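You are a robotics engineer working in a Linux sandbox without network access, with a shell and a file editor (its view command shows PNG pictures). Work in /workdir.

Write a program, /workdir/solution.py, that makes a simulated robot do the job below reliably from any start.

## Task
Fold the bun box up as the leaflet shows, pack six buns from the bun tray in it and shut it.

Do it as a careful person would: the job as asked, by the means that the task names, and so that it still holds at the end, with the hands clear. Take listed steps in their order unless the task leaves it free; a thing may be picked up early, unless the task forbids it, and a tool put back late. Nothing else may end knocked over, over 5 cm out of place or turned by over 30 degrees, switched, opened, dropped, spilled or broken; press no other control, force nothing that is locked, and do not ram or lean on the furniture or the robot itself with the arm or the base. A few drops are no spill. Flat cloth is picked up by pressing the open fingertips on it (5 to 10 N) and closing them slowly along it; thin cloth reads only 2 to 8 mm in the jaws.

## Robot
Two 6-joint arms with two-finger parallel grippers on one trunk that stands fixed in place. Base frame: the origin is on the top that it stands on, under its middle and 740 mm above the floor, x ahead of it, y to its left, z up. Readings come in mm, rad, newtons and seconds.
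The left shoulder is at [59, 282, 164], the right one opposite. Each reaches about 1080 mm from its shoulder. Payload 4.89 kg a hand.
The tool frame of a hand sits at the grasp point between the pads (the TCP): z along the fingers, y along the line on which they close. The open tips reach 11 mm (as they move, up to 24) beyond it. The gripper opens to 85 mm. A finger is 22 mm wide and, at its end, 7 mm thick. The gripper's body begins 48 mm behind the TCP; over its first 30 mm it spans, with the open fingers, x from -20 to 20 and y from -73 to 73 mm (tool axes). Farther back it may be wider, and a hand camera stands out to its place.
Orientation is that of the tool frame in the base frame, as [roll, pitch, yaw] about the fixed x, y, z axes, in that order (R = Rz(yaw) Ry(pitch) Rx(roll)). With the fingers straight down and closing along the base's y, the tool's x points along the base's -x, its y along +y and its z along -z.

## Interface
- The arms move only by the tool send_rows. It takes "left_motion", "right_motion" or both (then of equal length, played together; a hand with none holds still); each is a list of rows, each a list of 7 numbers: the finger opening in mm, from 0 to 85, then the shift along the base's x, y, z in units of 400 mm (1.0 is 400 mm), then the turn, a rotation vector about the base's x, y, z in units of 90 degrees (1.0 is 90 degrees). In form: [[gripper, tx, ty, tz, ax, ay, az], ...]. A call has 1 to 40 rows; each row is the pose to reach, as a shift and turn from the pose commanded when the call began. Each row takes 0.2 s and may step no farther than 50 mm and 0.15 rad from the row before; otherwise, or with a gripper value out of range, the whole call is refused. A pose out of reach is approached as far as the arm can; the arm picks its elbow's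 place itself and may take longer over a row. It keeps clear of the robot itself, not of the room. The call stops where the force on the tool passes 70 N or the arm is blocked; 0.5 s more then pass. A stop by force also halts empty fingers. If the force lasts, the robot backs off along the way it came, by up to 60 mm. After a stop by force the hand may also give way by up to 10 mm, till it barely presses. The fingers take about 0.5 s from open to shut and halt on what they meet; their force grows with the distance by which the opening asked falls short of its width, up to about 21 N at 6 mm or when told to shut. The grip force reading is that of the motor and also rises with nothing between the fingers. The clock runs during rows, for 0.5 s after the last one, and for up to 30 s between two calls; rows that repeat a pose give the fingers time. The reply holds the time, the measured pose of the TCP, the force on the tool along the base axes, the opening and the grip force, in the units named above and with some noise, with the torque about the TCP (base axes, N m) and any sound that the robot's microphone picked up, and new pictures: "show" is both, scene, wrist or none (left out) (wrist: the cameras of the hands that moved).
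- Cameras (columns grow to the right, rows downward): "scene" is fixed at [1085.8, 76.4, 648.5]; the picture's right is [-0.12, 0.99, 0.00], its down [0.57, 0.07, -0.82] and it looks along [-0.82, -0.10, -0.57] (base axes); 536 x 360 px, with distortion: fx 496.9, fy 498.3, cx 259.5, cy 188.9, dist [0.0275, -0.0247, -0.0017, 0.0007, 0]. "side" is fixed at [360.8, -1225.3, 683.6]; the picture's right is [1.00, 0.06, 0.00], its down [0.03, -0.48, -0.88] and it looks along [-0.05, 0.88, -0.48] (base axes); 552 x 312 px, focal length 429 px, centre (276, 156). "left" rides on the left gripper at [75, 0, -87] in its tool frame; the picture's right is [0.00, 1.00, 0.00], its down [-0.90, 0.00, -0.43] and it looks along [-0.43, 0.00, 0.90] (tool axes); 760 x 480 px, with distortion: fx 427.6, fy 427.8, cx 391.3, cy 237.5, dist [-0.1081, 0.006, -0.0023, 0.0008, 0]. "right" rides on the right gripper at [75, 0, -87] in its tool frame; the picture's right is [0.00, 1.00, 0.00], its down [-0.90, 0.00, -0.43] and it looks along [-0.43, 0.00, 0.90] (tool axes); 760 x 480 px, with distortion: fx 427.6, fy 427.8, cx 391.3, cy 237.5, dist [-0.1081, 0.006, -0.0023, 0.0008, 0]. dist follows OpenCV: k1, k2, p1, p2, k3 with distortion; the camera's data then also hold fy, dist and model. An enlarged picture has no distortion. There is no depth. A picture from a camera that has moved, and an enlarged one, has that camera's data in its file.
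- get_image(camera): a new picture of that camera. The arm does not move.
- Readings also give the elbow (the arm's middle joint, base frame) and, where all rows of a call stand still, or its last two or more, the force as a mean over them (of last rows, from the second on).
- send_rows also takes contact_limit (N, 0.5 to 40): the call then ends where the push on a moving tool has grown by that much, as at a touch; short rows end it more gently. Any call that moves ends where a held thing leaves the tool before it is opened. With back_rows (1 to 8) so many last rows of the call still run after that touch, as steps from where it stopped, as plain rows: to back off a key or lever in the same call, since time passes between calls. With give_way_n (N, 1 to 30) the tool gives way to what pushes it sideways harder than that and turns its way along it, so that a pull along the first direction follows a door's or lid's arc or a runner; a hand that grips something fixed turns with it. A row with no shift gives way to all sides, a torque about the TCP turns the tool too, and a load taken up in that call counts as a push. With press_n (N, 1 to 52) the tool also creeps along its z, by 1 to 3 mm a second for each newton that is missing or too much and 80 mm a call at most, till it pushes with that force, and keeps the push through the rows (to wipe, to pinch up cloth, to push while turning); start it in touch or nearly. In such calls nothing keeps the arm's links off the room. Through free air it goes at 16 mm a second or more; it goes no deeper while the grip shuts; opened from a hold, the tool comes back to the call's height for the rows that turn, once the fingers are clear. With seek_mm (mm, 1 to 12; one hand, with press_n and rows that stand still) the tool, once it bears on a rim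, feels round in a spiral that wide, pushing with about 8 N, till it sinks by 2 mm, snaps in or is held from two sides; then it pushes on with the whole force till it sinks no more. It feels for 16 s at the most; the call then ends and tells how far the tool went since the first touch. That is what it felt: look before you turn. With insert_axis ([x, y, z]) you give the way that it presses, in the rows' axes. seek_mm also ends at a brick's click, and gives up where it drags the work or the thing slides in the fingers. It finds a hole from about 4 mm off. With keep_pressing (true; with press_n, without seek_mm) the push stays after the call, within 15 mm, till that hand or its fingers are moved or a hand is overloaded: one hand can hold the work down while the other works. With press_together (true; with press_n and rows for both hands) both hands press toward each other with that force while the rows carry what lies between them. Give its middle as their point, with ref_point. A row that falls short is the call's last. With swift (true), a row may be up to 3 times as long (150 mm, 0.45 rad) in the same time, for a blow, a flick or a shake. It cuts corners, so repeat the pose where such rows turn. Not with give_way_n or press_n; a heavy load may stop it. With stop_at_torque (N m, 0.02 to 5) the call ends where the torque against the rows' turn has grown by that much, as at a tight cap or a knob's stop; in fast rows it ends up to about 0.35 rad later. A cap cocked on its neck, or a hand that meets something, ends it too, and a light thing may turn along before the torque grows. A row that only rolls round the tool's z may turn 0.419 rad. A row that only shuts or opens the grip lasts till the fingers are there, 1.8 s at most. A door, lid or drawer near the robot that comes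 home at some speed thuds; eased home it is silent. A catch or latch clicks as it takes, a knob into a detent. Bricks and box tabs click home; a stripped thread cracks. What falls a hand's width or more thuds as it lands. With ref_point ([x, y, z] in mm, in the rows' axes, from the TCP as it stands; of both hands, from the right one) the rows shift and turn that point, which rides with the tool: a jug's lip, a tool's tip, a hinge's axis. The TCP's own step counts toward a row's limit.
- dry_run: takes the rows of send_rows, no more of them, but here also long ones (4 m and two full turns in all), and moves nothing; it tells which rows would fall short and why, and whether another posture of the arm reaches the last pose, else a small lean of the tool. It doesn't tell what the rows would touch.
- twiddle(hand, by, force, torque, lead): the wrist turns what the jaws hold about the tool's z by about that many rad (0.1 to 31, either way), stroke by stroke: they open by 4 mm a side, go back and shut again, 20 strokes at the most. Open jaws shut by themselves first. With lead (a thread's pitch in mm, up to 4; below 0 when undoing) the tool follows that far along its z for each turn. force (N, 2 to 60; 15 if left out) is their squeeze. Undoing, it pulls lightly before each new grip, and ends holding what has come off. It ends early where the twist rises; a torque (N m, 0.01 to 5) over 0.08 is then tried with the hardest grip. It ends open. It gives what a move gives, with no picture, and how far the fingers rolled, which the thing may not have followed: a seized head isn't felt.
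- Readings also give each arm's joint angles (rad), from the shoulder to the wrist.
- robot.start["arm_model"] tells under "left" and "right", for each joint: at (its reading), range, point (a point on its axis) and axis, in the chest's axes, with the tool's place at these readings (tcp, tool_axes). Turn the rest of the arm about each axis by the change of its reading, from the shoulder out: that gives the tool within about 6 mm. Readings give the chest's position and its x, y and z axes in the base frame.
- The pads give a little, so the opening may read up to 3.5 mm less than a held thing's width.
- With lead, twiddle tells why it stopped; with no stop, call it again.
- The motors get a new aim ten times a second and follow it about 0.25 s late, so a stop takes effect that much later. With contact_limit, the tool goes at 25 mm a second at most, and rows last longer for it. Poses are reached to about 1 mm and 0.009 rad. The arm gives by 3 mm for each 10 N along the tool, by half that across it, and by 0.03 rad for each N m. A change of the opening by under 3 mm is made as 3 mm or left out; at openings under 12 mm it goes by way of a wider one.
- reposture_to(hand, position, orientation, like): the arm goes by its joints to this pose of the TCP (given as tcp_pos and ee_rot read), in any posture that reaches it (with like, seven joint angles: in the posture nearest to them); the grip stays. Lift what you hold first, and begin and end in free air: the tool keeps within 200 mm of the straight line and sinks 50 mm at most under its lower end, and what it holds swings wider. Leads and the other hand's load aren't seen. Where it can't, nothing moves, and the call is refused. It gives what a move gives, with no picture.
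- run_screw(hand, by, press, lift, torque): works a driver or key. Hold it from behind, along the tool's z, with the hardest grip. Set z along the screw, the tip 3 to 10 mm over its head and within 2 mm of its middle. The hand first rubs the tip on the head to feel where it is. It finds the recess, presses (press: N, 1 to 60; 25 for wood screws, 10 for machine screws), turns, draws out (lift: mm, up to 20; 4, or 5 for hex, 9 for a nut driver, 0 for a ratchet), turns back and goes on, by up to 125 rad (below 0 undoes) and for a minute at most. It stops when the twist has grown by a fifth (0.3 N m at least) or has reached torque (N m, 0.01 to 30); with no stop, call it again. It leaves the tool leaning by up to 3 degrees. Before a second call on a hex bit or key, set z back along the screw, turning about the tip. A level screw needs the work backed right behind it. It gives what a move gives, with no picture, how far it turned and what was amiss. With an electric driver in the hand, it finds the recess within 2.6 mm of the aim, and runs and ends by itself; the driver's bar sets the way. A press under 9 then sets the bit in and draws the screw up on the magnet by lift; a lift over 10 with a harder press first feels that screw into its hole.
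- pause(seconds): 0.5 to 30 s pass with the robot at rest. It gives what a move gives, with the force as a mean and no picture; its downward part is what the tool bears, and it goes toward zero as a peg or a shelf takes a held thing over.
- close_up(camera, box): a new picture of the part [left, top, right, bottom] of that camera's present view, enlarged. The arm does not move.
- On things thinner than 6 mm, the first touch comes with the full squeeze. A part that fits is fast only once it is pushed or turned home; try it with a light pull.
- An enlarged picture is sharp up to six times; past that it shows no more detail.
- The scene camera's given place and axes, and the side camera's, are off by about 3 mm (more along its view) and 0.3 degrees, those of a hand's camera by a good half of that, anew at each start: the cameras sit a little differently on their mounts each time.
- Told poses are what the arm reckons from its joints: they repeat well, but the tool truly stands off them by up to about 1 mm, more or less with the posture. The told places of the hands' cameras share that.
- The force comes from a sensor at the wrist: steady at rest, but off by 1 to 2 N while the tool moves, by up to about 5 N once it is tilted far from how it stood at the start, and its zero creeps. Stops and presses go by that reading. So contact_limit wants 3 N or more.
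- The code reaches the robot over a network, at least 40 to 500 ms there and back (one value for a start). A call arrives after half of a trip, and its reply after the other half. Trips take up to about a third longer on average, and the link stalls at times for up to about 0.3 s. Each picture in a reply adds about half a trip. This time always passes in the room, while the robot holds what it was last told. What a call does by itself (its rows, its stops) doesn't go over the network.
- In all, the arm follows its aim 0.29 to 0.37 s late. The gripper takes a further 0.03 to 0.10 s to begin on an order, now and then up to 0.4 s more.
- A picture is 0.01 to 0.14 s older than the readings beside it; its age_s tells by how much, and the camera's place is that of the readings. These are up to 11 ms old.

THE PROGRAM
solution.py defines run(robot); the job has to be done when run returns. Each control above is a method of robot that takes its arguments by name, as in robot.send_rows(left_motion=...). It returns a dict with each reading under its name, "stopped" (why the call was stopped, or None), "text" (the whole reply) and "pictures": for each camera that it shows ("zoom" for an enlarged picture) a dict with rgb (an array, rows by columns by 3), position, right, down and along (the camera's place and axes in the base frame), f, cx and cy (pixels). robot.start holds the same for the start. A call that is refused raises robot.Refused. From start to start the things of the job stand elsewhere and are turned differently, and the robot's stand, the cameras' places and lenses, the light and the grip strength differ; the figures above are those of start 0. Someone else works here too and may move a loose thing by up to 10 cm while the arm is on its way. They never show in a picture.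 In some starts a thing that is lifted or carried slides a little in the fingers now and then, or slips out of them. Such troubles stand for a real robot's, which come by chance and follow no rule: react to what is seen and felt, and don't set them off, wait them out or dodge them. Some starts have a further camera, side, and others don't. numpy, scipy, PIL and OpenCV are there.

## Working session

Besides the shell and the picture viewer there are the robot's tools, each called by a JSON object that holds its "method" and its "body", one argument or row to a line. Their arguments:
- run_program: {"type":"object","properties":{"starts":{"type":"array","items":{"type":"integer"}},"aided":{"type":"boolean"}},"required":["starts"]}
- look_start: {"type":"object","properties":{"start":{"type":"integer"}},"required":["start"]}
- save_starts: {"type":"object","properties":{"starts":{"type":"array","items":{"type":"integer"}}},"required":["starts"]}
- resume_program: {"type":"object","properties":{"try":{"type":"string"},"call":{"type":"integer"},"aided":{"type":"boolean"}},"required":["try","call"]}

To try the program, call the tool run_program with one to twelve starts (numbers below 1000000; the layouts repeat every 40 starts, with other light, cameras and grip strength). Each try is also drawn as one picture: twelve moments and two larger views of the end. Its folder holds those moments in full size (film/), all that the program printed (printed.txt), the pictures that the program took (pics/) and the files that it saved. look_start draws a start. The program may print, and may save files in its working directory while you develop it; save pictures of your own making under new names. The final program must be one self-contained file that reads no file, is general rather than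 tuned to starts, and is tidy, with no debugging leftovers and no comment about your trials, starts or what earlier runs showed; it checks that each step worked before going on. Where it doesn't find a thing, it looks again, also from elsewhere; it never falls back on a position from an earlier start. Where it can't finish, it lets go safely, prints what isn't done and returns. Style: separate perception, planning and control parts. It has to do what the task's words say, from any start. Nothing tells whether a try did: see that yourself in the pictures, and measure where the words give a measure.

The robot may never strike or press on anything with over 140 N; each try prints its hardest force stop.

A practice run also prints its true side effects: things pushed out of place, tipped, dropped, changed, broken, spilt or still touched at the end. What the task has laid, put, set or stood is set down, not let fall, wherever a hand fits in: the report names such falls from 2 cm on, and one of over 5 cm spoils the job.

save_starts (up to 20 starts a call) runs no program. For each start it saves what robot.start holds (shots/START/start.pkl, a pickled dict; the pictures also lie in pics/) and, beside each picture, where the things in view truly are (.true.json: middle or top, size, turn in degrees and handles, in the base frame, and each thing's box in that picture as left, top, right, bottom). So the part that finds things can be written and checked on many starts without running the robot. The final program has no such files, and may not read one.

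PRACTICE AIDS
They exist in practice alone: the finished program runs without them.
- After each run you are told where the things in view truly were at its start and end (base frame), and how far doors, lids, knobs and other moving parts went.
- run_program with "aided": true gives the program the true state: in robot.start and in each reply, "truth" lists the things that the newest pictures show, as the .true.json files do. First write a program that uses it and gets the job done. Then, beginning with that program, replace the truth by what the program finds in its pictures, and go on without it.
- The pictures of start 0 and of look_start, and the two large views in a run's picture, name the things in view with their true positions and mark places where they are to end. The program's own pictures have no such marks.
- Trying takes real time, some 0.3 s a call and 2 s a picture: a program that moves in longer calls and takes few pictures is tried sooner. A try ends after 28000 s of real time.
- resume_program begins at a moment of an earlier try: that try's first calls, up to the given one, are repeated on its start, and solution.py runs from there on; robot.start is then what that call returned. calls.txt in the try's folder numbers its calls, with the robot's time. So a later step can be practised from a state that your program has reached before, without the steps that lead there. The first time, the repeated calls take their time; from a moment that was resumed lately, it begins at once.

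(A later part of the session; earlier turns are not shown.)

```bash
cd /workdir && ./lg 047_start6 17 22; echo; ./lg 047_start6 162 185; echo;  ./lg 047_start27 159 180; echo; ./lg 047_start2 131 153
```

```text
17 lower l 6 [60.2 -0.7 34.1] F [0.3,0.3,0.8] g 0.0 27.9 
18 press l 5 [60. -0.6 27.9] F [-5.0,3.6,23.8] g 0.0 23.8 
20 lower r 8 [-168.2 0.4 29.8] F [0.0,0.2,-0.1] O[-6,4,26] g 0.0 27.7 
21 feel_edge r 3 [-168.3 0.3 24.6] F [0.1,0.2,0.3] g 0.0 0.0 r3: the force on the tool passed its limit at 70 N (the readings are from after the stop) 
21 Trying again: the right hand: r3: the force on the tool passed its limit at 70 N (the readings are from after the stop); the commanded pose is now the measured one.
22 lift l 5 [60. -0.3 129.7] F [0.6,0.7,0.2] O[-1,0,3] g 0.0 27.3 

162 press r 5 [-6.2 41.7 29.] F [-4.3,-0.7,24.3] g 0.0 24.5 
164 lower l 8 [14.7 -195. 30.1] F [0.0,0.1,0.5] O[-4,0,25] g 0.0 27.4 
165 feel_edge l 3 [15.4 -193.7 21.6] F [0.0,-0.4,0.4] O[-4,0,24] g 0.0 26.9 
166 feel_edge l 2 [15.3 -193.6 21.6] F [-0.3,-0.3,0.5] O[-4,0,24] g 0.0 27.2 
167 feel_in l 8 [15.6 -183.1 21.5] F [0.9,0.3,0.4] O[-4,0,24] g 0.0 27.4 r8: TOUCH 
168 feel_edge l 3 [15.4 -183. 21.5] F [4.9,3.1,0.5] O[-4,-1,24] g 0.0 27.8 
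169 feel_edge l 3 [15.3 -182.8 22.] F [6.8,4.1,0.4] O[-4,-1,24] g 0.0 27.6 
170 feel_edge l 3 [15.2 -182.6 21.9] F [8.8,5.1,0.5] O[-4,-1,25] g 0.0 27.8 
171 lock_front l 14 [15.4 -149.8 96.5] F [3.5,3.4,1.9] O[-4,-1,24] g 0.0 27.6 
172 lock_front l 22 [14.3 -25.7 87.5] F [-0.6,1.4,3.9] O[-4,-1,24] g 0.0 27.1 
173 lock_front l 6 [14.2 -48.4 84.9] F [-0.8,-0.9,3.0] O[-4,-1,24] g 46.7 0.8 
174 lock_front l 24 [14. -55.7 40.7] F [0.9,-0.6,0.8] O[-4,-1,24] g 32.9 4.0 r18: the held thing left the tool 
175 lock_front l 8 [14.2 -59. 33.5] F [-1.8,-0.1,11.6] O[-4,-1,24] g 26.8 5.9 
176 lock_front l 4 [14.3 -61.6 33.7] F [0.2,-1.8,9.4] O[-3,0,24] g 22.4 27.0 
177 lock_front l 4 [14.3 -64.3 34.] F [-6.1,-1.8,12.9] O[-3,0,24] g 17.7 24.9 
178 grip l 3 [14.4 -64.8 34.1] F [-0.2,0.4,0.3] O[-3,0,24] g 24.9 0.1 
179 lift l 4 [14.8 -65.5 95.8] F [-0.4,0.1,0.1] O[-3,0,24] g 24.9 0.0 
180 lower l 4 [15. -65.5 83.] F [-0.4,-0.1,0.6] O[-3,0,24] g 0.0 27.1 
181 press l 5 [15. -65.3 77.6] F [-4.1,3.3,19.2] O[-3,0,24] g 0.0 24.1 heard: click,click
181 Trying again: the front wall did not lock.
182 lift l 4 [15.2 -65.9 122.5] F [-0.5,0.0,0.0] O[-3,0,24] g 0.0 27.4 
183 lift r 5 [-6.4 42.4 120.5] F [0.5,1.0,-0.4] g 0.0 0.0 

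160 lower r 8 [-15.6 -194.8 29.4] F [0.5,0.2,0.4] O[-2,3,23] g 0.0 18.0 
161 feel_edge r 3 [-14.8 -194.2 21.7] F [0.5,-0.4,0.0] O[-2,3,24] g 0.0 18.1 
162 feel_edge r 2 [-14.3 -194.4 21.7] F [0.2,-0.6,-0.1] O[-2,3,23] g 0.0 18.2 
163 feel_in r 8 [-15. -186.3 22.] F [1.6,-1.1,-0.9] O[-2,3,26] g 0.0 18.0 r7: TOUCH 
164 feel_edge r 3 [-15. -186. 21.5] F [3.5,-5.5,0.4] O[-2,4,26] g 0.0 18.0 
165 feel_edge r 3 [-14.9 -185.7 21.4] F [7.4,-6.8,0.6] O[-2,3,26] g 0.0 18.2 
166 lock_front r 14 [-15. -153.4 96.] F [3.3,-2.9,0.8] O[-2,3,26] g 0.0 18.1 
167 lock_front r 22 [-14.6 -29.5 86.9] F [1.3,0.5,3.2] O[-2,3,26] g 0.0 18.4 
168 lock_front r 6 [-14.7 -53.3 84.] F [-1.6,0.3,2.5] O[-2,3,26] g 45.9 0.4 
169 lock_front r 24 [-14.7 -54.3 52.7] F [0.5,-0.9,2.1] O[-2,4,26] g 44.1 1.2 r13: the held thing left the tool 
170 lock_front r 12 [-14.7 -61.6 30.1] F [-3.1,1.6,8.4] O[-2,3,26] g 27.6 3.8 
171 lock_front r 4 [-14.6 -64.1 30.8] F [-1.5,2.4,6.0] O[-2,3,26] g 23.7 19.0 
172 lock_front r 4 [-14.8 -66.9 30.8] F [-6.8,6.2,9.9] O[-1,2,26] g 18.9 18.1 
173 grip r 3 [-15. -66.8 30.6] F [-2.5,1.5,-1.0] O[-1,2,26] g 25.5 1.2 
174 lift r 4 [-15. -69.8 94.9] F [0.0,-0.5,-0.5] O[0,2,25] g 25.2 0.1 
175 lower r 4 [-14.9 -69.3 82.9] F [0.0,0.2,0.9] O[0,1,25] g 0.0 18.7 
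176 press r 5 [-14.6 -69. 77.6] F [-3.5,-2.7,17.6] O[0,1,25] g 0.0 13.8 
176 Trying again: the front wall did not lock.
177 lift l 5 [7.2 42.1 120.] F [1.5,0.0,-1.4] O[-4,-3,21] g 0.0 19.3 
178 lift r 4 [-15. -69.3 123.5] F [-0.2,-0.1,-0.2] g 0.0 19.2 

132 lower r 8 [-15.1 -195.1 29.8] F [-0.2,-0.2,-0.2] O[-5,3,24] g 0.0 34.5 
133 feel_edge r 3 [-15.1 -194.8 21.7] F [0.7,-0.1,0.0] O[-5,3,24] g 0.0 34.8 
134 feel_edge r 2 [-15.1 -194.7 21.7] F [0.4,-0.4,0.0] O[-5,3,24] g 0.0 34.7 
135 feel_in r 8 [-15.2 -185.6 21.8] F [0.7,0.3,0.2] O[-5,3,24] g 0.0 35.2 r7: TOUCH 
136 feel_edge r 3 [-15.3 -185.5 21.4] F [5.6,-1.0,0.1] O[-5,3,24] g 0.0 34.4 
137 feel_edge r 3 [-15.4 -185.1 21.6] F [9.8,-0.4,-0.5] O[-5,3,24] g 0.0 34.7 
138 lock_front r 14 [-15.4 -153.1 95.3] F [4.4,-2.1,0.4] O[-5,3,24] g 0.0 34.6 
139 lock_front r 22 [-14.7 -29.1 86.8] F [-0.6,-2.1,3.5] O[-5,2,24] g 0.0 35.1 
140 lock_front r 6 [-14.6 -52.5 83.7] F [-1.4,-1.2,2.4] O[-5,2,24] g 46.4 1.0 
141 lock_front r 24 [-14.9 -61.5 29.5] F [0.7,0.4,0.5] O[-4,2,24] g 27.3 2.6 r24: the held thing left the tool 
142 lock_front r 1 [-14.9 -61.6 29.5] F [-2.7,1.8,5.5] O[-5,2,24] g 26.9 2.0 
143 lock_front r 4 [-15.5 -68.7 30.6] F [10.3,-3.5,2.1] O[-6,1,24] g 9.4 20.0 
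144 lock_front r 4 [-15.5 -69.1 30.6] F [-1.1,0.1,5.4] O[-7,1,24] g 9.4 20.4 
145 grip r 3 [-15.5 -69.1 30.7] F [-0.2,0.4,0.6] O[-7,1,24] g 25.4 0.0 
146 lift r 4 [-15.2 -69.1 95.1] F [0.4,0.7,-0.3] O[-6,1,24] g 25.4 0.1 
147 lower r 4 [-14.5 -69.4 82.6] F [-0.2,0.2,0.4] O[-6,1,24] g 0.0 30.6 
148 press r 5 [-14.9 -69.6 78.1] F [-5.7,-2.5,18.3] O[-6,1,24] g 0.0 33.0 heard: click,click
149 lift r 5 [-15. -68.8 167.3] F [-1.0,-0.3,-0.3] O[-6,1,24] g 0.0 30.9 
150 lift l 5 [6.9 41.4 112.7] F [-1.2,-1.3,-3.5] g 0.0 31.7 
153 look18 fit [400.3 -158. 86.9] share 0.88 sd 2.0 ERR [0.3 2. -0.1] tilt 0 0.2s {r be: 84.1,wall top: 82.9,l be: 82.7,r side: 90.0,inner wall: 96.2,front wall: 89.5,l side: 90.1}
153 rather 1.00
153 PLAN flap right cost 6 lean 0 (array([30. ,155. ,26.5]),12) [] 1s
```

```bash
cd /workdir && ./lg 047_start27 180 181 look; echo; ./lg 047_start22 39 54; echo; ./lg 047_start22 186 197;./lg 047_start22 215 224; echo; ./lg 047_start2 176 198 | grep -v "lift\|travel"; ./lg 047_start2 288 309| grep -v "lift\|travel"
```

```text
181 look22 fit [286.3 -60.1 49.7] share 0.53 sd 2.6 ERR [-0.7 -2.1 -0.3] tilt 0 0.2s {inner wall: 47.5,wall top: 55.4,front wall: 48.7,l fe: 87.6,r be: 84.4,l be: 84.9,r fe: 87.6}
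181 look22 fit [285.6 -59.1 50.] share 0.53 sd 2.6 ERR [-1.4 -1.1 0.] tilt 0 0.1s {inner wall: 47.5,wall top: 55.4,front wall: 48.7,l fe: 87.6,r be: 84.4,l be: 84.9,r fe: 87.6}

39 lower r 6 [-54.7 -25. 33.6] F [-0.2,1.0,-0.1] g 0.0 20.4 
40 press r 5 [-54.5 -25.2 26.2] F [-5.6,-5.7,24.8] g 0.0 20.4 
42 lower l 8 [169. -35.6 29.5] F [0.1,0.6,1.1] O[-5,-5,25] g 0.0 18.3 
43 feel_edge l 3 [168. -35.8 23.7] F [0.4,0.5,0.9] O[-5,-5,25] g 0.0 17.9 r3: TOUCH 
44 feel_edge l 2 [168. -35.8 23.7] F [0.1,0.2,1.1] O[-5,-5,24] g 0.0 17.8 
45 feel_in l 8 [161.4 -35.8 24.] F [-0.6,1.7,0.7] O[-5,-4,25] g 0.0 15.8 r6: TOUCH 
46 feel_edge l 3 [161.3 -35.7 23.9] F [-4.8,6.7,1.4] O[-5,-4,24] g 0.0 15.2 
47 swing l 28 [67.6 -35.6 42.7] F [-0.2,0.7,1.0] O[-4,-4,24] g 0.0 18.8 
49 swing l 8 [102.5 -35.8 85.1] F [0.5,0.9,0.0] O[-3,-3,24] g 0.0 18.8 
50 lift l 5 [102.5 -35.4 175.] F [0.3,1.0,0.0] O[-3,-3,24] g 0.0 18.3 
51 lift r 5 [-55.5 -24.9 114.] F [0.0,0.7,0.2] g 0.0 20.4 
54 look8 fit [312.2 159.8 120.8] share 0.56 sd 1.8 ERR [0.2 0.8 -0.2] tilt 0 0.2s {l side: 93.2,l fe: -36.2,l be: -36.2,r side: 2.3}
54 look8 fit [312.2 159.8 120.8] share 0.56 sd 1.8 ERR [0.2 0.8 -0.2] tilt 0 0.2s {l side: 93.2,l fe: -36.2,l be: -36.2,r side: 2.3}
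54 rather -0.43
54 Trying again: the right wall has not stayed.

186 feel_edge l 3 [15. -194.8 23.5] F [-0.2,0.4,0.5] O[-4,-2,24] g 0.0 20.3 r3: TOUCH 
187 feel_edge l 2 [14.6 -193.8 23.6] F [-0.2,0.8,0.7] O[-4,-2,24] g 0.0 20.3 
188 feel_in l 8 [15. -185.4 24.] F [0.6,1.4,0.2] O[-4,-2,24] g 0.0 19.8 r7: TOUCH 
189 feel_edge l 3 [15.2 -184.9 23.6] F [5.2,2.5,0.5] O[-4,-2,24] g 0.0 20.0 
190 feel_edge l 3 [15.3 -184.7 24.1] F [6.0,3.0,0.1] O[-4,-2,24] g 0.0 20.0 
191 feel_edge l 3 [15.3 -184.4 24.] F [7.9,4.3,0.4] O[-4,-2,24] g 0.0 20.2 
192 lock_front l 14 [15.1 -150.9 97.8] F [0.2,0.9,-0.5] O[-4,-2,24] g 0.0 20.1 
193 lock_front l 22 [14.8 -28.7 85.9] F [-0.5,0.5,1.0] O[-4,-2,23] g 0.0 20.0 
194 lock_front l 6 [14.7 -51.4 83.5] F [-0.5,0.6,0.9] O[-4,-1,24] g 46.1 0.1 
195 lock_front l 24 [14.3 -60.5 27.6] F [-0.7,0.5,0.9] O[-3,-1,24] g 25.9 0.2 
196 lock_front l 4 [15.7 -63.6 28.6] F [-0.6,0.4,0.8] O[-3,-2,24] g 0.0 20.1 
197 lock_front l 4 [15.2 -67.9 29.] F [-0.6,1.1,0.8] O[-3,-1,23] g 0.0 19.7 
215 lower l 6 [6.8 41.9 34.2] F [-0.3,-0.1,1.3] g 0.0 19.9 
216 press l 5 [7.3 42.1 28.1] F [-4.3,3.0,24.9] g 0.0 15.1 
218 lower r 8 [-14.6 -194.5 29.8] F [-0.1,-0.5,-0.6] O[-4,3,25] g 0.0 20.2 
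219 feel_edge r 3 [-14.6 -194.8 24.] F [0.1,-0.3,-0.7] O[-4,3,25] g 0.0 19.7 r3: TOUCH 
220 feel_edge r 2 [-15.7 -194. 24.3] F [0.0,-0.1,-0.8] O[-4,3,25] g 0.0 19.9 
221 feel_in r 8 [-15.6 -186.9 24.9] F [2.0,-0.4,-0.9] O[-4,3,25] g 0.0 20.3 r6: TOUCH 
222 feel_edge r 3 [-15.6 -186.4 24.4] F [5.8,2.2,-0.6] O[-4,2,25] g 0.0 20.3 
223 feel_edge r 3 [-15.6 -186.2 24.] F [8.2,0.6,-0.2] O[-4,3,25] g 0.0 19.3 
224 feel_edge r 3 [-15.6 -185.8 24.1] F [9.7,2.7,-0.5] O[-4,2,25] g 0.0 20.1 

176 look20 fit [400.1 -162.3 86.7] share 0.90 sd 1.9 ERR [-1.9 -1.3 -0.3] tilt 0 0.2s {r be: 84.1,lid flap: 52.2,l be: 82.7,r side: 90.0}
176 rather 0.98
176 PLAN right wing left cost 9 lean 0 (array([-50. ,210.2,24.9]),24) [] 0s
182 look21 fit [402.1 -161.7 87.] share 0.94 sd 1.9 ERR [0.1 -0.7 -0.] tilt 0 0.2s {lid flap: 52.2,l be: 82.7,r be: 84.1,l side: 90.0}
183 lower r 6 [-49.5 210.6 34.3] F [0.1,-0.7,-0.4] g 0.0 30.9 
184 press r 5 [-49.4 210.1 24.8] F [-6.2,-1.7,23.8] g 0.0 30.8 
186 lower l 8 [157.9 219.9 29.] F [-0.6,-0.6,0.1] O[-6,-2,23] g 0.0 31.3 
187 feel_edge l 3 [157.7 219.8 24.] F [-0.5,-0.6,0.4] O[-6,-1,24] g 0.0 31.7 r3: TOUCH 
188 feel_edge l 2 [158.3 220.2 23.9] F [-0.6,-0.4,-0.2] O[-6,-2,24] g 0.0 31.3 
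189 feel_in l 8 [149.4 219.8 24.] F [-0.3,1.1,-0.1] O[-5,-2,23] g 0.0 32.8 r7: TOUCH 
190 feel_edge l 3 [149.2 220. 24.1] F [1.6,8.2,1.2] O[-5,-2,23] g 0.0 33.1 
191 swing l 28 [70.4 220.7 43.9] F [-0.7,-0.4,0.0] O[-5,-2,23] g 0.0 31.7 
193 swing l 8 [98.2 220.1 79.2] F [0.1,-0.2,-1.1] O[-5,1,26] g 0.0 31.6 
198 look22 fit [402. -161.6 86.9] share 0.79 sd 2.1 ERR [0. -0.6 -0.1] tilt 0 0.2s {lid flap: 52.2,l be: 82.7,r be: 84.1,l side: 90.0}
198 rather -0.63
198 Trying again: the right wing has not stayed.
288 look32 fit [403.5 -62.3 67.] share 0.97 sd 1.8 ERR [-0.5 -0.3 -0.] tilt 0 0.2s {lid flap: 52.0,r wing: 92.8,l wing: 91.7,r be: 83.9,l be: 82.6,r side: 89.9}
288 rather 0.97
288 PLAN back left cost 0 lean 0 (array([-45. ,-70.5,52.]),0) [] 0s
294 look33 fit [402.9 -62.7 66.8] share 0.95 sd 2.2 ERR [-1.1 -0.7 -0.2] tilt 0 0.2s {wall top: 82.9,l fe: 89.6,inner wall: 96.2,front wall: 89.5,l side: 90.0,r fe: 89.6,lid flap: 52.0,l be: 82.6}
295 lower r 6 [-44.8 -70.9 51.6] F [0.0,0.6,-0.1] g 35.9 0.2 
296 grip r 3 [-44.7 -70.8 51.6] F [0.4,0.1,0.1] g 9.8 42.7 
298 lower l 8 [0. 311.1 28.9] F [-0.5,-0.8,-0.4] g 0.0 34.5 
299 raise_back l 6 [0.3 282.3 28.7] F [-3.2,3.2,8.5] g 0.0 33.1 
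300 feel_in l 8 [0.1 275.7 29.5] F [-2.7,0.1,0.8] g 0.0 33.2 r6: TOUCH 
301 raise_back l 32 [-0.1 42.2 197.9] F [-1.5,-0.9,-1.6] g 0.0 34.2 
303 raise_back l 15 [-0. 225.5 177.1] F [-0.7,-1.1,-2.4] g 0.0 34.6 
305 grip r 3 [-44.7 -71.3 51.9] F [0.2,0.4,-0.8] g 36.3 0.0 
309 look34 fit [401.3 -65.3 66.7] share 0.52 sd 3.0 ERR [-2.7 -3.3 -0.3] tilt 0 0.2s {wall top: 82.9,l fe: 89.6,inner wall: 96.2,front wall: 89.5,l side: 89.9,lid flap: 52.3,r fe: 89.6,lid: 15.8}
309 look34 fit [369.3 -67.4 34.2] share 0.12 sd 3.9 ERR [-34.7 -5.4 -32.8] tilt 0 0.2s {wall top: 82.9,l fe: 89.6,inner wall: 96.2,front wall: 89.5,l side: 89.9,lid flap: 52.3,r fe: 89.6,lid: 15.8}
309 rather -0.85
309 Trying again: the back has not stayed.
```

```bash
cd /workdir && wc -l src/*.py dev/trace.py
```

```text
   88 src/00_head.py
   68 src/10_box.py
  187 src/20_arm.py
  211 src/30_view.py
  113 src/32_room.py
  123 src/40_room.py
  300 src/42_ways.py
  183 src/44_plan.py
  112 src/46_route.py
  127 src/50_arms.py
  138 src/52_skills.py
  254 src/60_job.py
   69 dev/trace.py
 1973 total
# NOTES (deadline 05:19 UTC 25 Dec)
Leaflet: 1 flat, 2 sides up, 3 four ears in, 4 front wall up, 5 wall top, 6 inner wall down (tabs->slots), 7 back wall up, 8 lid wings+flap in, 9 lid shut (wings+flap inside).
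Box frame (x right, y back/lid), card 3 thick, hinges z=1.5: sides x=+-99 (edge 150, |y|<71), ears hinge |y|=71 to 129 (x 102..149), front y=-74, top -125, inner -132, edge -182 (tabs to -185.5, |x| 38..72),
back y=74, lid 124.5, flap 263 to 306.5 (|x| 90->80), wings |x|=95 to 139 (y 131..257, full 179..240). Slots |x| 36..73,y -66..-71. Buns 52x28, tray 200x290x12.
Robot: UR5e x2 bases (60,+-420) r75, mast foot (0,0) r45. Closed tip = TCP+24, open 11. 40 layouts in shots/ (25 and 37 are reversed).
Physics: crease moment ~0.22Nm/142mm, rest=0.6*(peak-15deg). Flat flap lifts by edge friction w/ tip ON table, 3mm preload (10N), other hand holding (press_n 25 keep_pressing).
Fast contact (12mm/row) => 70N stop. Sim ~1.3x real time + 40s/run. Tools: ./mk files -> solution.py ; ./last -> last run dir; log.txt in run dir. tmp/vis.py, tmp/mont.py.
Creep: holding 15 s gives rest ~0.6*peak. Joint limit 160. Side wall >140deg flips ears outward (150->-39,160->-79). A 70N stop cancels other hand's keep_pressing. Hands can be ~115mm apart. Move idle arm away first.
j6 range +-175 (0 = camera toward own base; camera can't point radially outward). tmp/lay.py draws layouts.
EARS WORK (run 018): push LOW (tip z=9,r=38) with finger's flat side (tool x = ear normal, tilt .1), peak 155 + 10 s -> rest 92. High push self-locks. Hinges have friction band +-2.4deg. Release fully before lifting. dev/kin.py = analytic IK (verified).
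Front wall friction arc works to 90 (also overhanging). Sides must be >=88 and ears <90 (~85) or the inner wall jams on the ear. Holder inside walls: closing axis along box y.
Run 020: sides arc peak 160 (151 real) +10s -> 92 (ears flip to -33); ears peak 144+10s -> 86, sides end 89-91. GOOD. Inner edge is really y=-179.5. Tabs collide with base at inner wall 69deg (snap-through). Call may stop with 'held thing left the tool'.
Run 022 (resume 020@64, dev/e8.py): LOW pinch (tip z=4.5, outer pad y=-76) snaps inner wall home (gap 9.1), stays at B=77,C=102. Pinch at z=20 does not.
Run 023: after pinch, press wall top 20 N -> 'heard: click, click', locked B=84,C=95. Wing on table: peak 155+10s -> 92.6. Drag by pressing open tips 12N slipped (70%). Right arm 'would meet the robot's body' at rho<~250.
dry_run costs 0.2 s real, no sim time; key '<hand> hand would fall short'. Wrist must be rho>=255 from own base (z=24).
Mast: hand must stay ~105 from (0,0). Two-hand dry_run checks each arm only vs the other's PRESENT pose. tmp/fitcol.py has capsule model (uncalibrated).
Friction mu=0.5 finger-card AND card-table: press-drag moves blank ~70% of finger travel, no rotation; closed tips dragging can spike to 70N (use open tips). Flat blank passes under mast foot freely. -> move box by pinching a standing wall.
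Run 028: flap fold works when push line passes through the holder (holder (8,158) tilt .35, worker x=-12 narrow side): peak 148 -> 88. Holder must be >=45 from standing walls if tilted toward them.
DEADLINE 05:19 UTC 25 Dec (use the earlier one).
```

```bash
cd /workdir && cat src/00_head.py src/10_box.py src/20_arm.py
```

```text
"""Folds the bun box up, packs six buns in it and shuts it.

Lengths are in mm and angles in degrees. The parts, in this order: the models of the box and
the arms, perception, planning, control, and the job that ties them together.
"""
import copy
import itertools
import re
from collections import namedtuple

import cv2
import numpy as np
from scipy.sparse import csr_matrix
from scipy.sparse.csgraph import dijkstra
from scipy.spatial.transform import Rotation

X, Y, UP = np.eye(3)
DOWN = -UP
HANDS = ('left', 'right')


class Trouble(Exception):
    """A step did not go as planned."""


class NoRoom(Trouble):
    """The planner finds no way."""


class Blocked(Trouble):
    """The arms' controller will not go there."""


def other(hand):
    return HANDS[hand == 'left']


def sin(degrees):
    return np.sin(np.radians(degrees))


def cos(degrees):
    return np.cos(np.radians(degrees))


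def wrap(degrees):
    return (degrees + 180) % 360 - 180


def vec(*values):
    return np.array(values, float)


def dot(a, b):
    return np.einsum('...i,...i->...', a, b)


def norm(v):
    return np.sqrt(dot(v, v))


def unit(v):
    v = np.asarray(v, float)
    return v / (norm(v)[..., None] + 1e-12)


def turn(axis, degrees):
    return Rotation.from_rotvec(unit(axis) * np.radians(degrees)).as_matrix()


def heading(degrees):
    return np.stack([cos(degrees), sin(degrees), 0 * np.asarray(degrees)], -1)


def yaw_matrix(degrees):
    x = heading(degrees)
    return np.stack([x, np.cross(UP, x), np.broadcast_to(UP, x.shape)], -1)


def to_world(spot, points):
    """Points of a frame that lies on the table at spot (x, y, yaw), in the base frame."""
    return np.asarray(points, float) @ yaw_matrix(spot[2]).T + vec(spot[0], spot[1], 0)


def to_local(spot, points):
    return (np.asarray(points, float) - vec(spot[0], spot[1], 0)) @ yaw_matrix(spot[2])


# ---------------------------------------------------------------- model: the things of the job

# The box frame lies under the middle of the box's floor, with y toward the lid. A panel turns up
# about the line that lies `hinge` along `out` in the flat blank.
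Panel = namedtuple('Panel', 'parent out hinge outline')

CARD = 3
BUN_RADIUS = 26
TRAY_HALF = vec(100, 145)
TRAY_PLACES = np.array([(x, y, 0) for x in (-45, 45) for y in (-90, 0, 90)], float)
LEAFLET_HALF_WIDTH, LEAFLET_LENGTH, LEAFLET_LEAN = 215, 310, 31
SIDES = {'left': -1, 'right': 1}
ENDS = {'front': -1, 'back': 1}


def symmetric(*half):
    return np.array(half + tuple((-x, y) for x, y in half[::-1]), float)


def blank_panels():
    panels = {
        'floor': Panel(None, Y, 0, symmetric((99, -74), (99, 74))),
        'front': Panel('floor', -Y, 74, symmetric((99, -125), (99, -74))),
        'rim': Panel('front', -Y, 125, symmetric((97, -132), (97, -125))),
        'inner': Panel('rim', -Y, 132, symmetric((94.5, -179.5), (97, -132))),
        'back': Panel('floor', Y, 74, symmetric((99, 74), (99, 124.5))),
        'lid': Panel('back', Y, 124.5, symmetric((95.5, 124.5), (95.5, 263))),
        'flap': Panel('lid', Y, 263, symmetric((90, 263), (78.5, 305.5))),
    }
    for side, sx in SIDES.items():
        panels[f'{side} wall'] = Panel('floor', sx * X, 99, vec(sx, 1) * vec(
            (99, -71), (150.5, -71), (150.5, 71), (99, 71)))
        panels[f'{side} wing'] = Panel('lid', sx * X, 95, vec(sx, 1) * vec(
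            (95, 130), (120, 147), (138.5, 177), (138.5, 240), (95, 257)))
        for end, sy in ENDS.items():
            panels[f'{side} {end} ear'] = Panel(f'{side} wall', sy * Y, 71, vec(sx, sy) * vec(
                (103, 71), (149, 71), (149, 113), (138, 129.5), (103, 129.5)))
    return panels


PANELS = blank_panels()


def panel_frames(folds):
    """For each panel, the turn and shift that take it from the flat blank to its place."""
    frames = {}
    for name, (parent, out, hinge, _) in PANELS.items():
        R, t = frames.get(parent, (np.eye(3), np.zeros(3)))
        if folds.get(name):
            own, pivot = turn(np.cross(out, UP), folds[name]), out * hinge + UP * CARD / 2
            R, t = R @ own, t + R @ (pivot - own @ pivot)
        frames[name] = R, t
    return frames


def on_panel(frame, points, level=CARD / 2):
    R, t = frame
    return np.asarray(points) @ R[:, :2].T + level * R[:, 2] + t


def along_outline(outline, step):
    """Points along a polygon, and its direction at each."""
    points, ways = [], []
    for a, b in zip(outline, np.roll(outline, -1, 0)):
        count = max(1, round(norm(b - a) / step))
        points += [a + (b - a) * (i + 0.5) / count for i in range(count)]
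        ways += [unit(b - a)] * count
    return np.array(points), np.array(ways)
# ---------------------------------------------------------------- model: the arms

Pose = namedtuple('Pose', 'p R gap')
Capsules = namedtuple('Capsules', 'a b r')

SIDE = {'left': 1, 'right': -1}
SHOULDER = {hand: vec(60, 420 * side, 164) for hand, side in SIDE.items()}
UPPER_ARM, FOREARM, WRIST_OFFSET, WRIST_LINK, WRIST_TO_TCP = 425, 392.2, 133.3, 100, 242
CAMERA_TILT = 25.5

# The capsules of an arm: shoulder, upper arm, elbow, forearm, two wrist links, and from HAND on
# the hand's body, palm, camera, two knuckles and, from FINGERS on, two fingers.
ARM_RADII = vec(66, 52, 58, 42, 48, 41, 40, 22, 21, 11, 11, 11, 11)
KEPT_FREE = vec(21, 24, 42, 12, 17, 0, 4, 0, 0, 0, 0, 0, 0)  # between the arms, beyond these radii
WRIST, HAND, FINGERS = 4, 6, 11


def capsules(*items):
    a, b, r = zip(*items)
    return Capsules(np.array(a, float), np.array(b, float), np.array(r, float))


def join(*groups):
    return Capsules(*(np.concatenate(field) for field in zip(*groups)))


def some(group, index):
    return Capsules(group.a[..., index, :], group.b[..., index, :], group.r[index])


MAST = capsules(((0, 0, 0), (0, 0, 900), 24), ((0, 0, 0), (0, 0, 25), 50),
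                ((15, 0, 70), (-90, 0, 70), 35))
PEDESTAL = {hand: capsules((at - 164 * UP, at, 76)) for hand, at in SHOULDER.items()}


def clearance(one, two, extra=0):
    """The least distance between two groups of capsules; both may come in batches."""
    a, u, b, v = (np.asarray(part, np.float32)
                  for part in (one.a, one.b - one.a, two.a, two.b - two.a))

    def pairs(p, q):
        return np.tensordot(p, q, (-1, -1)) if q.ndim == 2 else p @ q.swapaxes(-1, -2)

    uu, vv = dot(u, u)[..., None] + 1e-3, dot(v, v)[..., None, :] + 1e-3
    uv, uw = pairs(u, v), dot(u, a)[..., None] - pairs(u, b)
    vw = pairs(a, v) - dot(v, b)[..., None, :]
    ww = dot(a, a)[..., None] + dot(b, b)[..., None, :] - 2 * pairs(a, b)
    s = np.clip((uv * vw - vv * uw) / (1.00001 * uu * vv - uv * uv), 0, 1)
    t = np.clip((uv * s + vw) / vv, 0, 1)
    s = np.clip((uv * t - uw) / uu, 0, 1)
    apart = np.sqrt(abs(ww + s * (s * uu + 2 * (uw - t * uv)) + t * (t * vv - 2 * vw)))
    return (apart - np.float32(one.r[:, None] + two.r + extra)).min((-1, -2))


def arm_clearance(one, two):
    """The clearance of two arms as their controller sees it; `two` may hold several poses."""
    palm = np.outer(np.arange(len(ARM_RADII)) <= HAND, np.eye(len(ARM_RADII))[HAND + 1]) * 16
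    extra = KEPT_FREE[:, None] + KEPT_FREE + palm + palm.T
    return clearance(one, two, np.tile(extra, len(two.r) // len(ARM_RADII)))


def tip_reach(gap):
    """How far the fingertips stand out beyond the TCP at this opening."""
    return 24 + 57.15 * (np.sqrt(1 - (np.asarray(gap) / 114.3 - 0.0924) ** 2) - 0.9957)


def tool_axes(along, closing):
    z = unit(along)
    y = unit(closing - z * dot(closing, z))
    return np.column_stack([np.cross(y, z), y, z])


def tip_at(point, R, gap=0):
    return Pose(point - R[:, 2] * tip_reach(gap), R, gap)


def shifted(pose, by):
    return pose._replace(p=pose.p + by)


def stack(poses):
    return Pose(*(np.array(field, float) for field in zip(*poses)))


def placed(spot, pose):
    """Poses given in the box frame, in the base frame; a batch of spots adds a first axis."""
    spot = np.asarray(spot, float)
    spot = spot.reshape(spot.shape[:-1] + (1,) * np.ndim(pose.gap) + (3,))
    M = yaw_matrix(spot[..., 2])
    p = dot(M, pose.p[..., None, :]) + spot * vec(1, 1, 0)
    return Pose(p, M @ pose.R, pose.gap + 0 * p[..., 0])


def hand_segments(pose):
    """The two ends of each capsule from HAND on."""
    p, (x, y, z) = pose.p, np.moveaxis(pose.R, -1, 0)
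    gap = np.asarray(pose.gap, float)[..., None]
    wide = gap / 85
    ends = [(p - 255 * z, p - 135 * z), (p - 76 * z - 22 * y, p - 76 * z + 22 * y),
            (p + 82 * x - 98 * z, p + 45 * x - 116 * z)]
    ends += [(p + s * (52 + 13 * wide) * y - (62 + 22 * wide) * z,
              p + s * (22 + 44 * wide) * y - (26 + 12 * wide) * z) for s in (1, -1)]
    ends += [(p + s * (gap / 2 + 4) * y - (45 + 5 * wide) * z,
              p + s * (gap / 2 + 2) * y + (tip_reach(gap) - 10) * z) for s in (1, -1)]
    return ends


def as_capsules(ends, radii):
    return Capsules(*(np.stack(np.broadcast_arrays(*field), -2) for field in zip(*ends)), radii)


def hand_capsules(pose):
    return as_capsules(hand_segments(pose), ARM_RADII[HAND:])


def wrist_axes(hand, p, z):
    """The wrist's centre from the shoulder, the arm's plane and the axis of the fifth joint."""
    side = SIDE[hand]
    wrist = p - WRIST_TO_TCP * z - SHOULDER[hand]
    out = np.maximum(norm(wrist[..., :2]), WRIST_OFFSET + 1)
    swing = np.degrees(np.arctan2(wrist[..., 1], wrist[..., 0])
                       + side * np.arcsin(WRIST_OFFSET / out))
    ahead = heading(swing)
    inward = side * np.cross(ahead, UP)
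    return wrist, swing, ahead, inward, side * unit(np.cross(inward, z))


class Arm:
    """The joint angles and the capsules of an arm at a pose, or at a batch of poses."""

    def __init__(self, hand, pose):
        z, x = pose.R[..., 2], pose.R[..., 0]
        wrist, self.swing, ahead, inward, fifth = wrist_axes(hand, pose.p, z)
        span = wrist - WRIST_LINK * fifth
        far, high = dot(span, ahead), span[..., 2]
        self.bend = np.degrees(np.arccos(np.clip(
            (far ** 2 + high ** 2 - UPPER_ARM ** 2 - FOREARM ** 2) / (2 * UPPER_ARM * FOREARM),
            -1, 1)))
        self.lean = np.degrees(np.arctan2(far, high) - np.arctan2(
            FOREARM * sin(self.bend), UPPER_ARM + FOREARM * cos(self.bend)))
        self.roll = np.degrees(np.arctan2(dot(np.cross(fifth, x), z), -dot(fifth, x)))
        base = SHOULDER[hand]
        elbow = base + UPPER_ARM * (ahead * sin(self.lean)[..., None]
                                    + UP * cos(self.lean)[..., None])
        centre = base + wrist
        first = centre - WRIST_LINK * fifth - WRIST_OFFSET * inward
        ends = [(base + 38 * inward, base + 150 * inward),
                (base + 138 * inward, elbow + 138 * inward),
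                (elbow + 20 * inward, elbow + 145 * inward), (elbow, first),
                (first, first + 110 * inward), (centre - 122 * fifth, centre)]
        self.hand = hand
        self.body = as_capsules(ends + hand_segments(pose), ARM_RADII)

    def own_margin(self):
        """How far the arm is from its joints' ends and from its own pedestal and shoulder."""
        joints = np.minimum.reduce([2 * (168 - abs(self.roll)), 3 * (160 - self.bend),
                                    self.bend - 15, 160 - abs(self.swing)])
        return np.minimum.reduce([
            joints,
            clearance(some(self.body, slice(WRIST, None)), PEDESTAL[self.hand]) - 16,
            clearance(some(self.body, slice(WRIST + 1, None)), some(self.body, slice(2))) - 20])


def rolled(hand, p, z, roll):
    """The tool's axes, given its z and the angle of the last joint."""
    fifth = wrist_axes(hand, p, z)[4]
    x = np.cross(z, fifth) * sin(roll)[..., None] - fifth * cos(roll)[..., None]
    return np.stack([x, np.cross(z, x), z], -1)


def stance_of(hand, pose):
    """A pose as numbers between which the arm moves well.

    They are the TCP's bearing and distance from the shoulder, its height, two tilts and the roll.
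    """
    out = pose.p - SHOULDER[hand]
    bearing = np.degrees(np.arctan2(out[1], out[0]))
    tilts = (pose.R[:, 2] @ yaw_matrix(bearing))[:2]
    return vec(bearing, norm(out[:2]), pose.p[2], *tilts, Arm(hand, pose).roll)


def posed(hand, stances, gap):
    bearing, out, height, ahead, aside, roll = np.moveaxis(stances, -1, 0)
    p = SHOULDER[hand] * (1, 1, 0) + out[..., None] * heading(bearing) + height[..., None] * UP
    z = np.stack([ahead, aside, -np.sqrt(1 - ahead ** 2 - aside ** 2)], -1)
    z = dot(yaw_matrix(bearing), z[..., None, :])
    return Pose(p, rolled(hand, p, z, roll), gap + 0 * roll)
```

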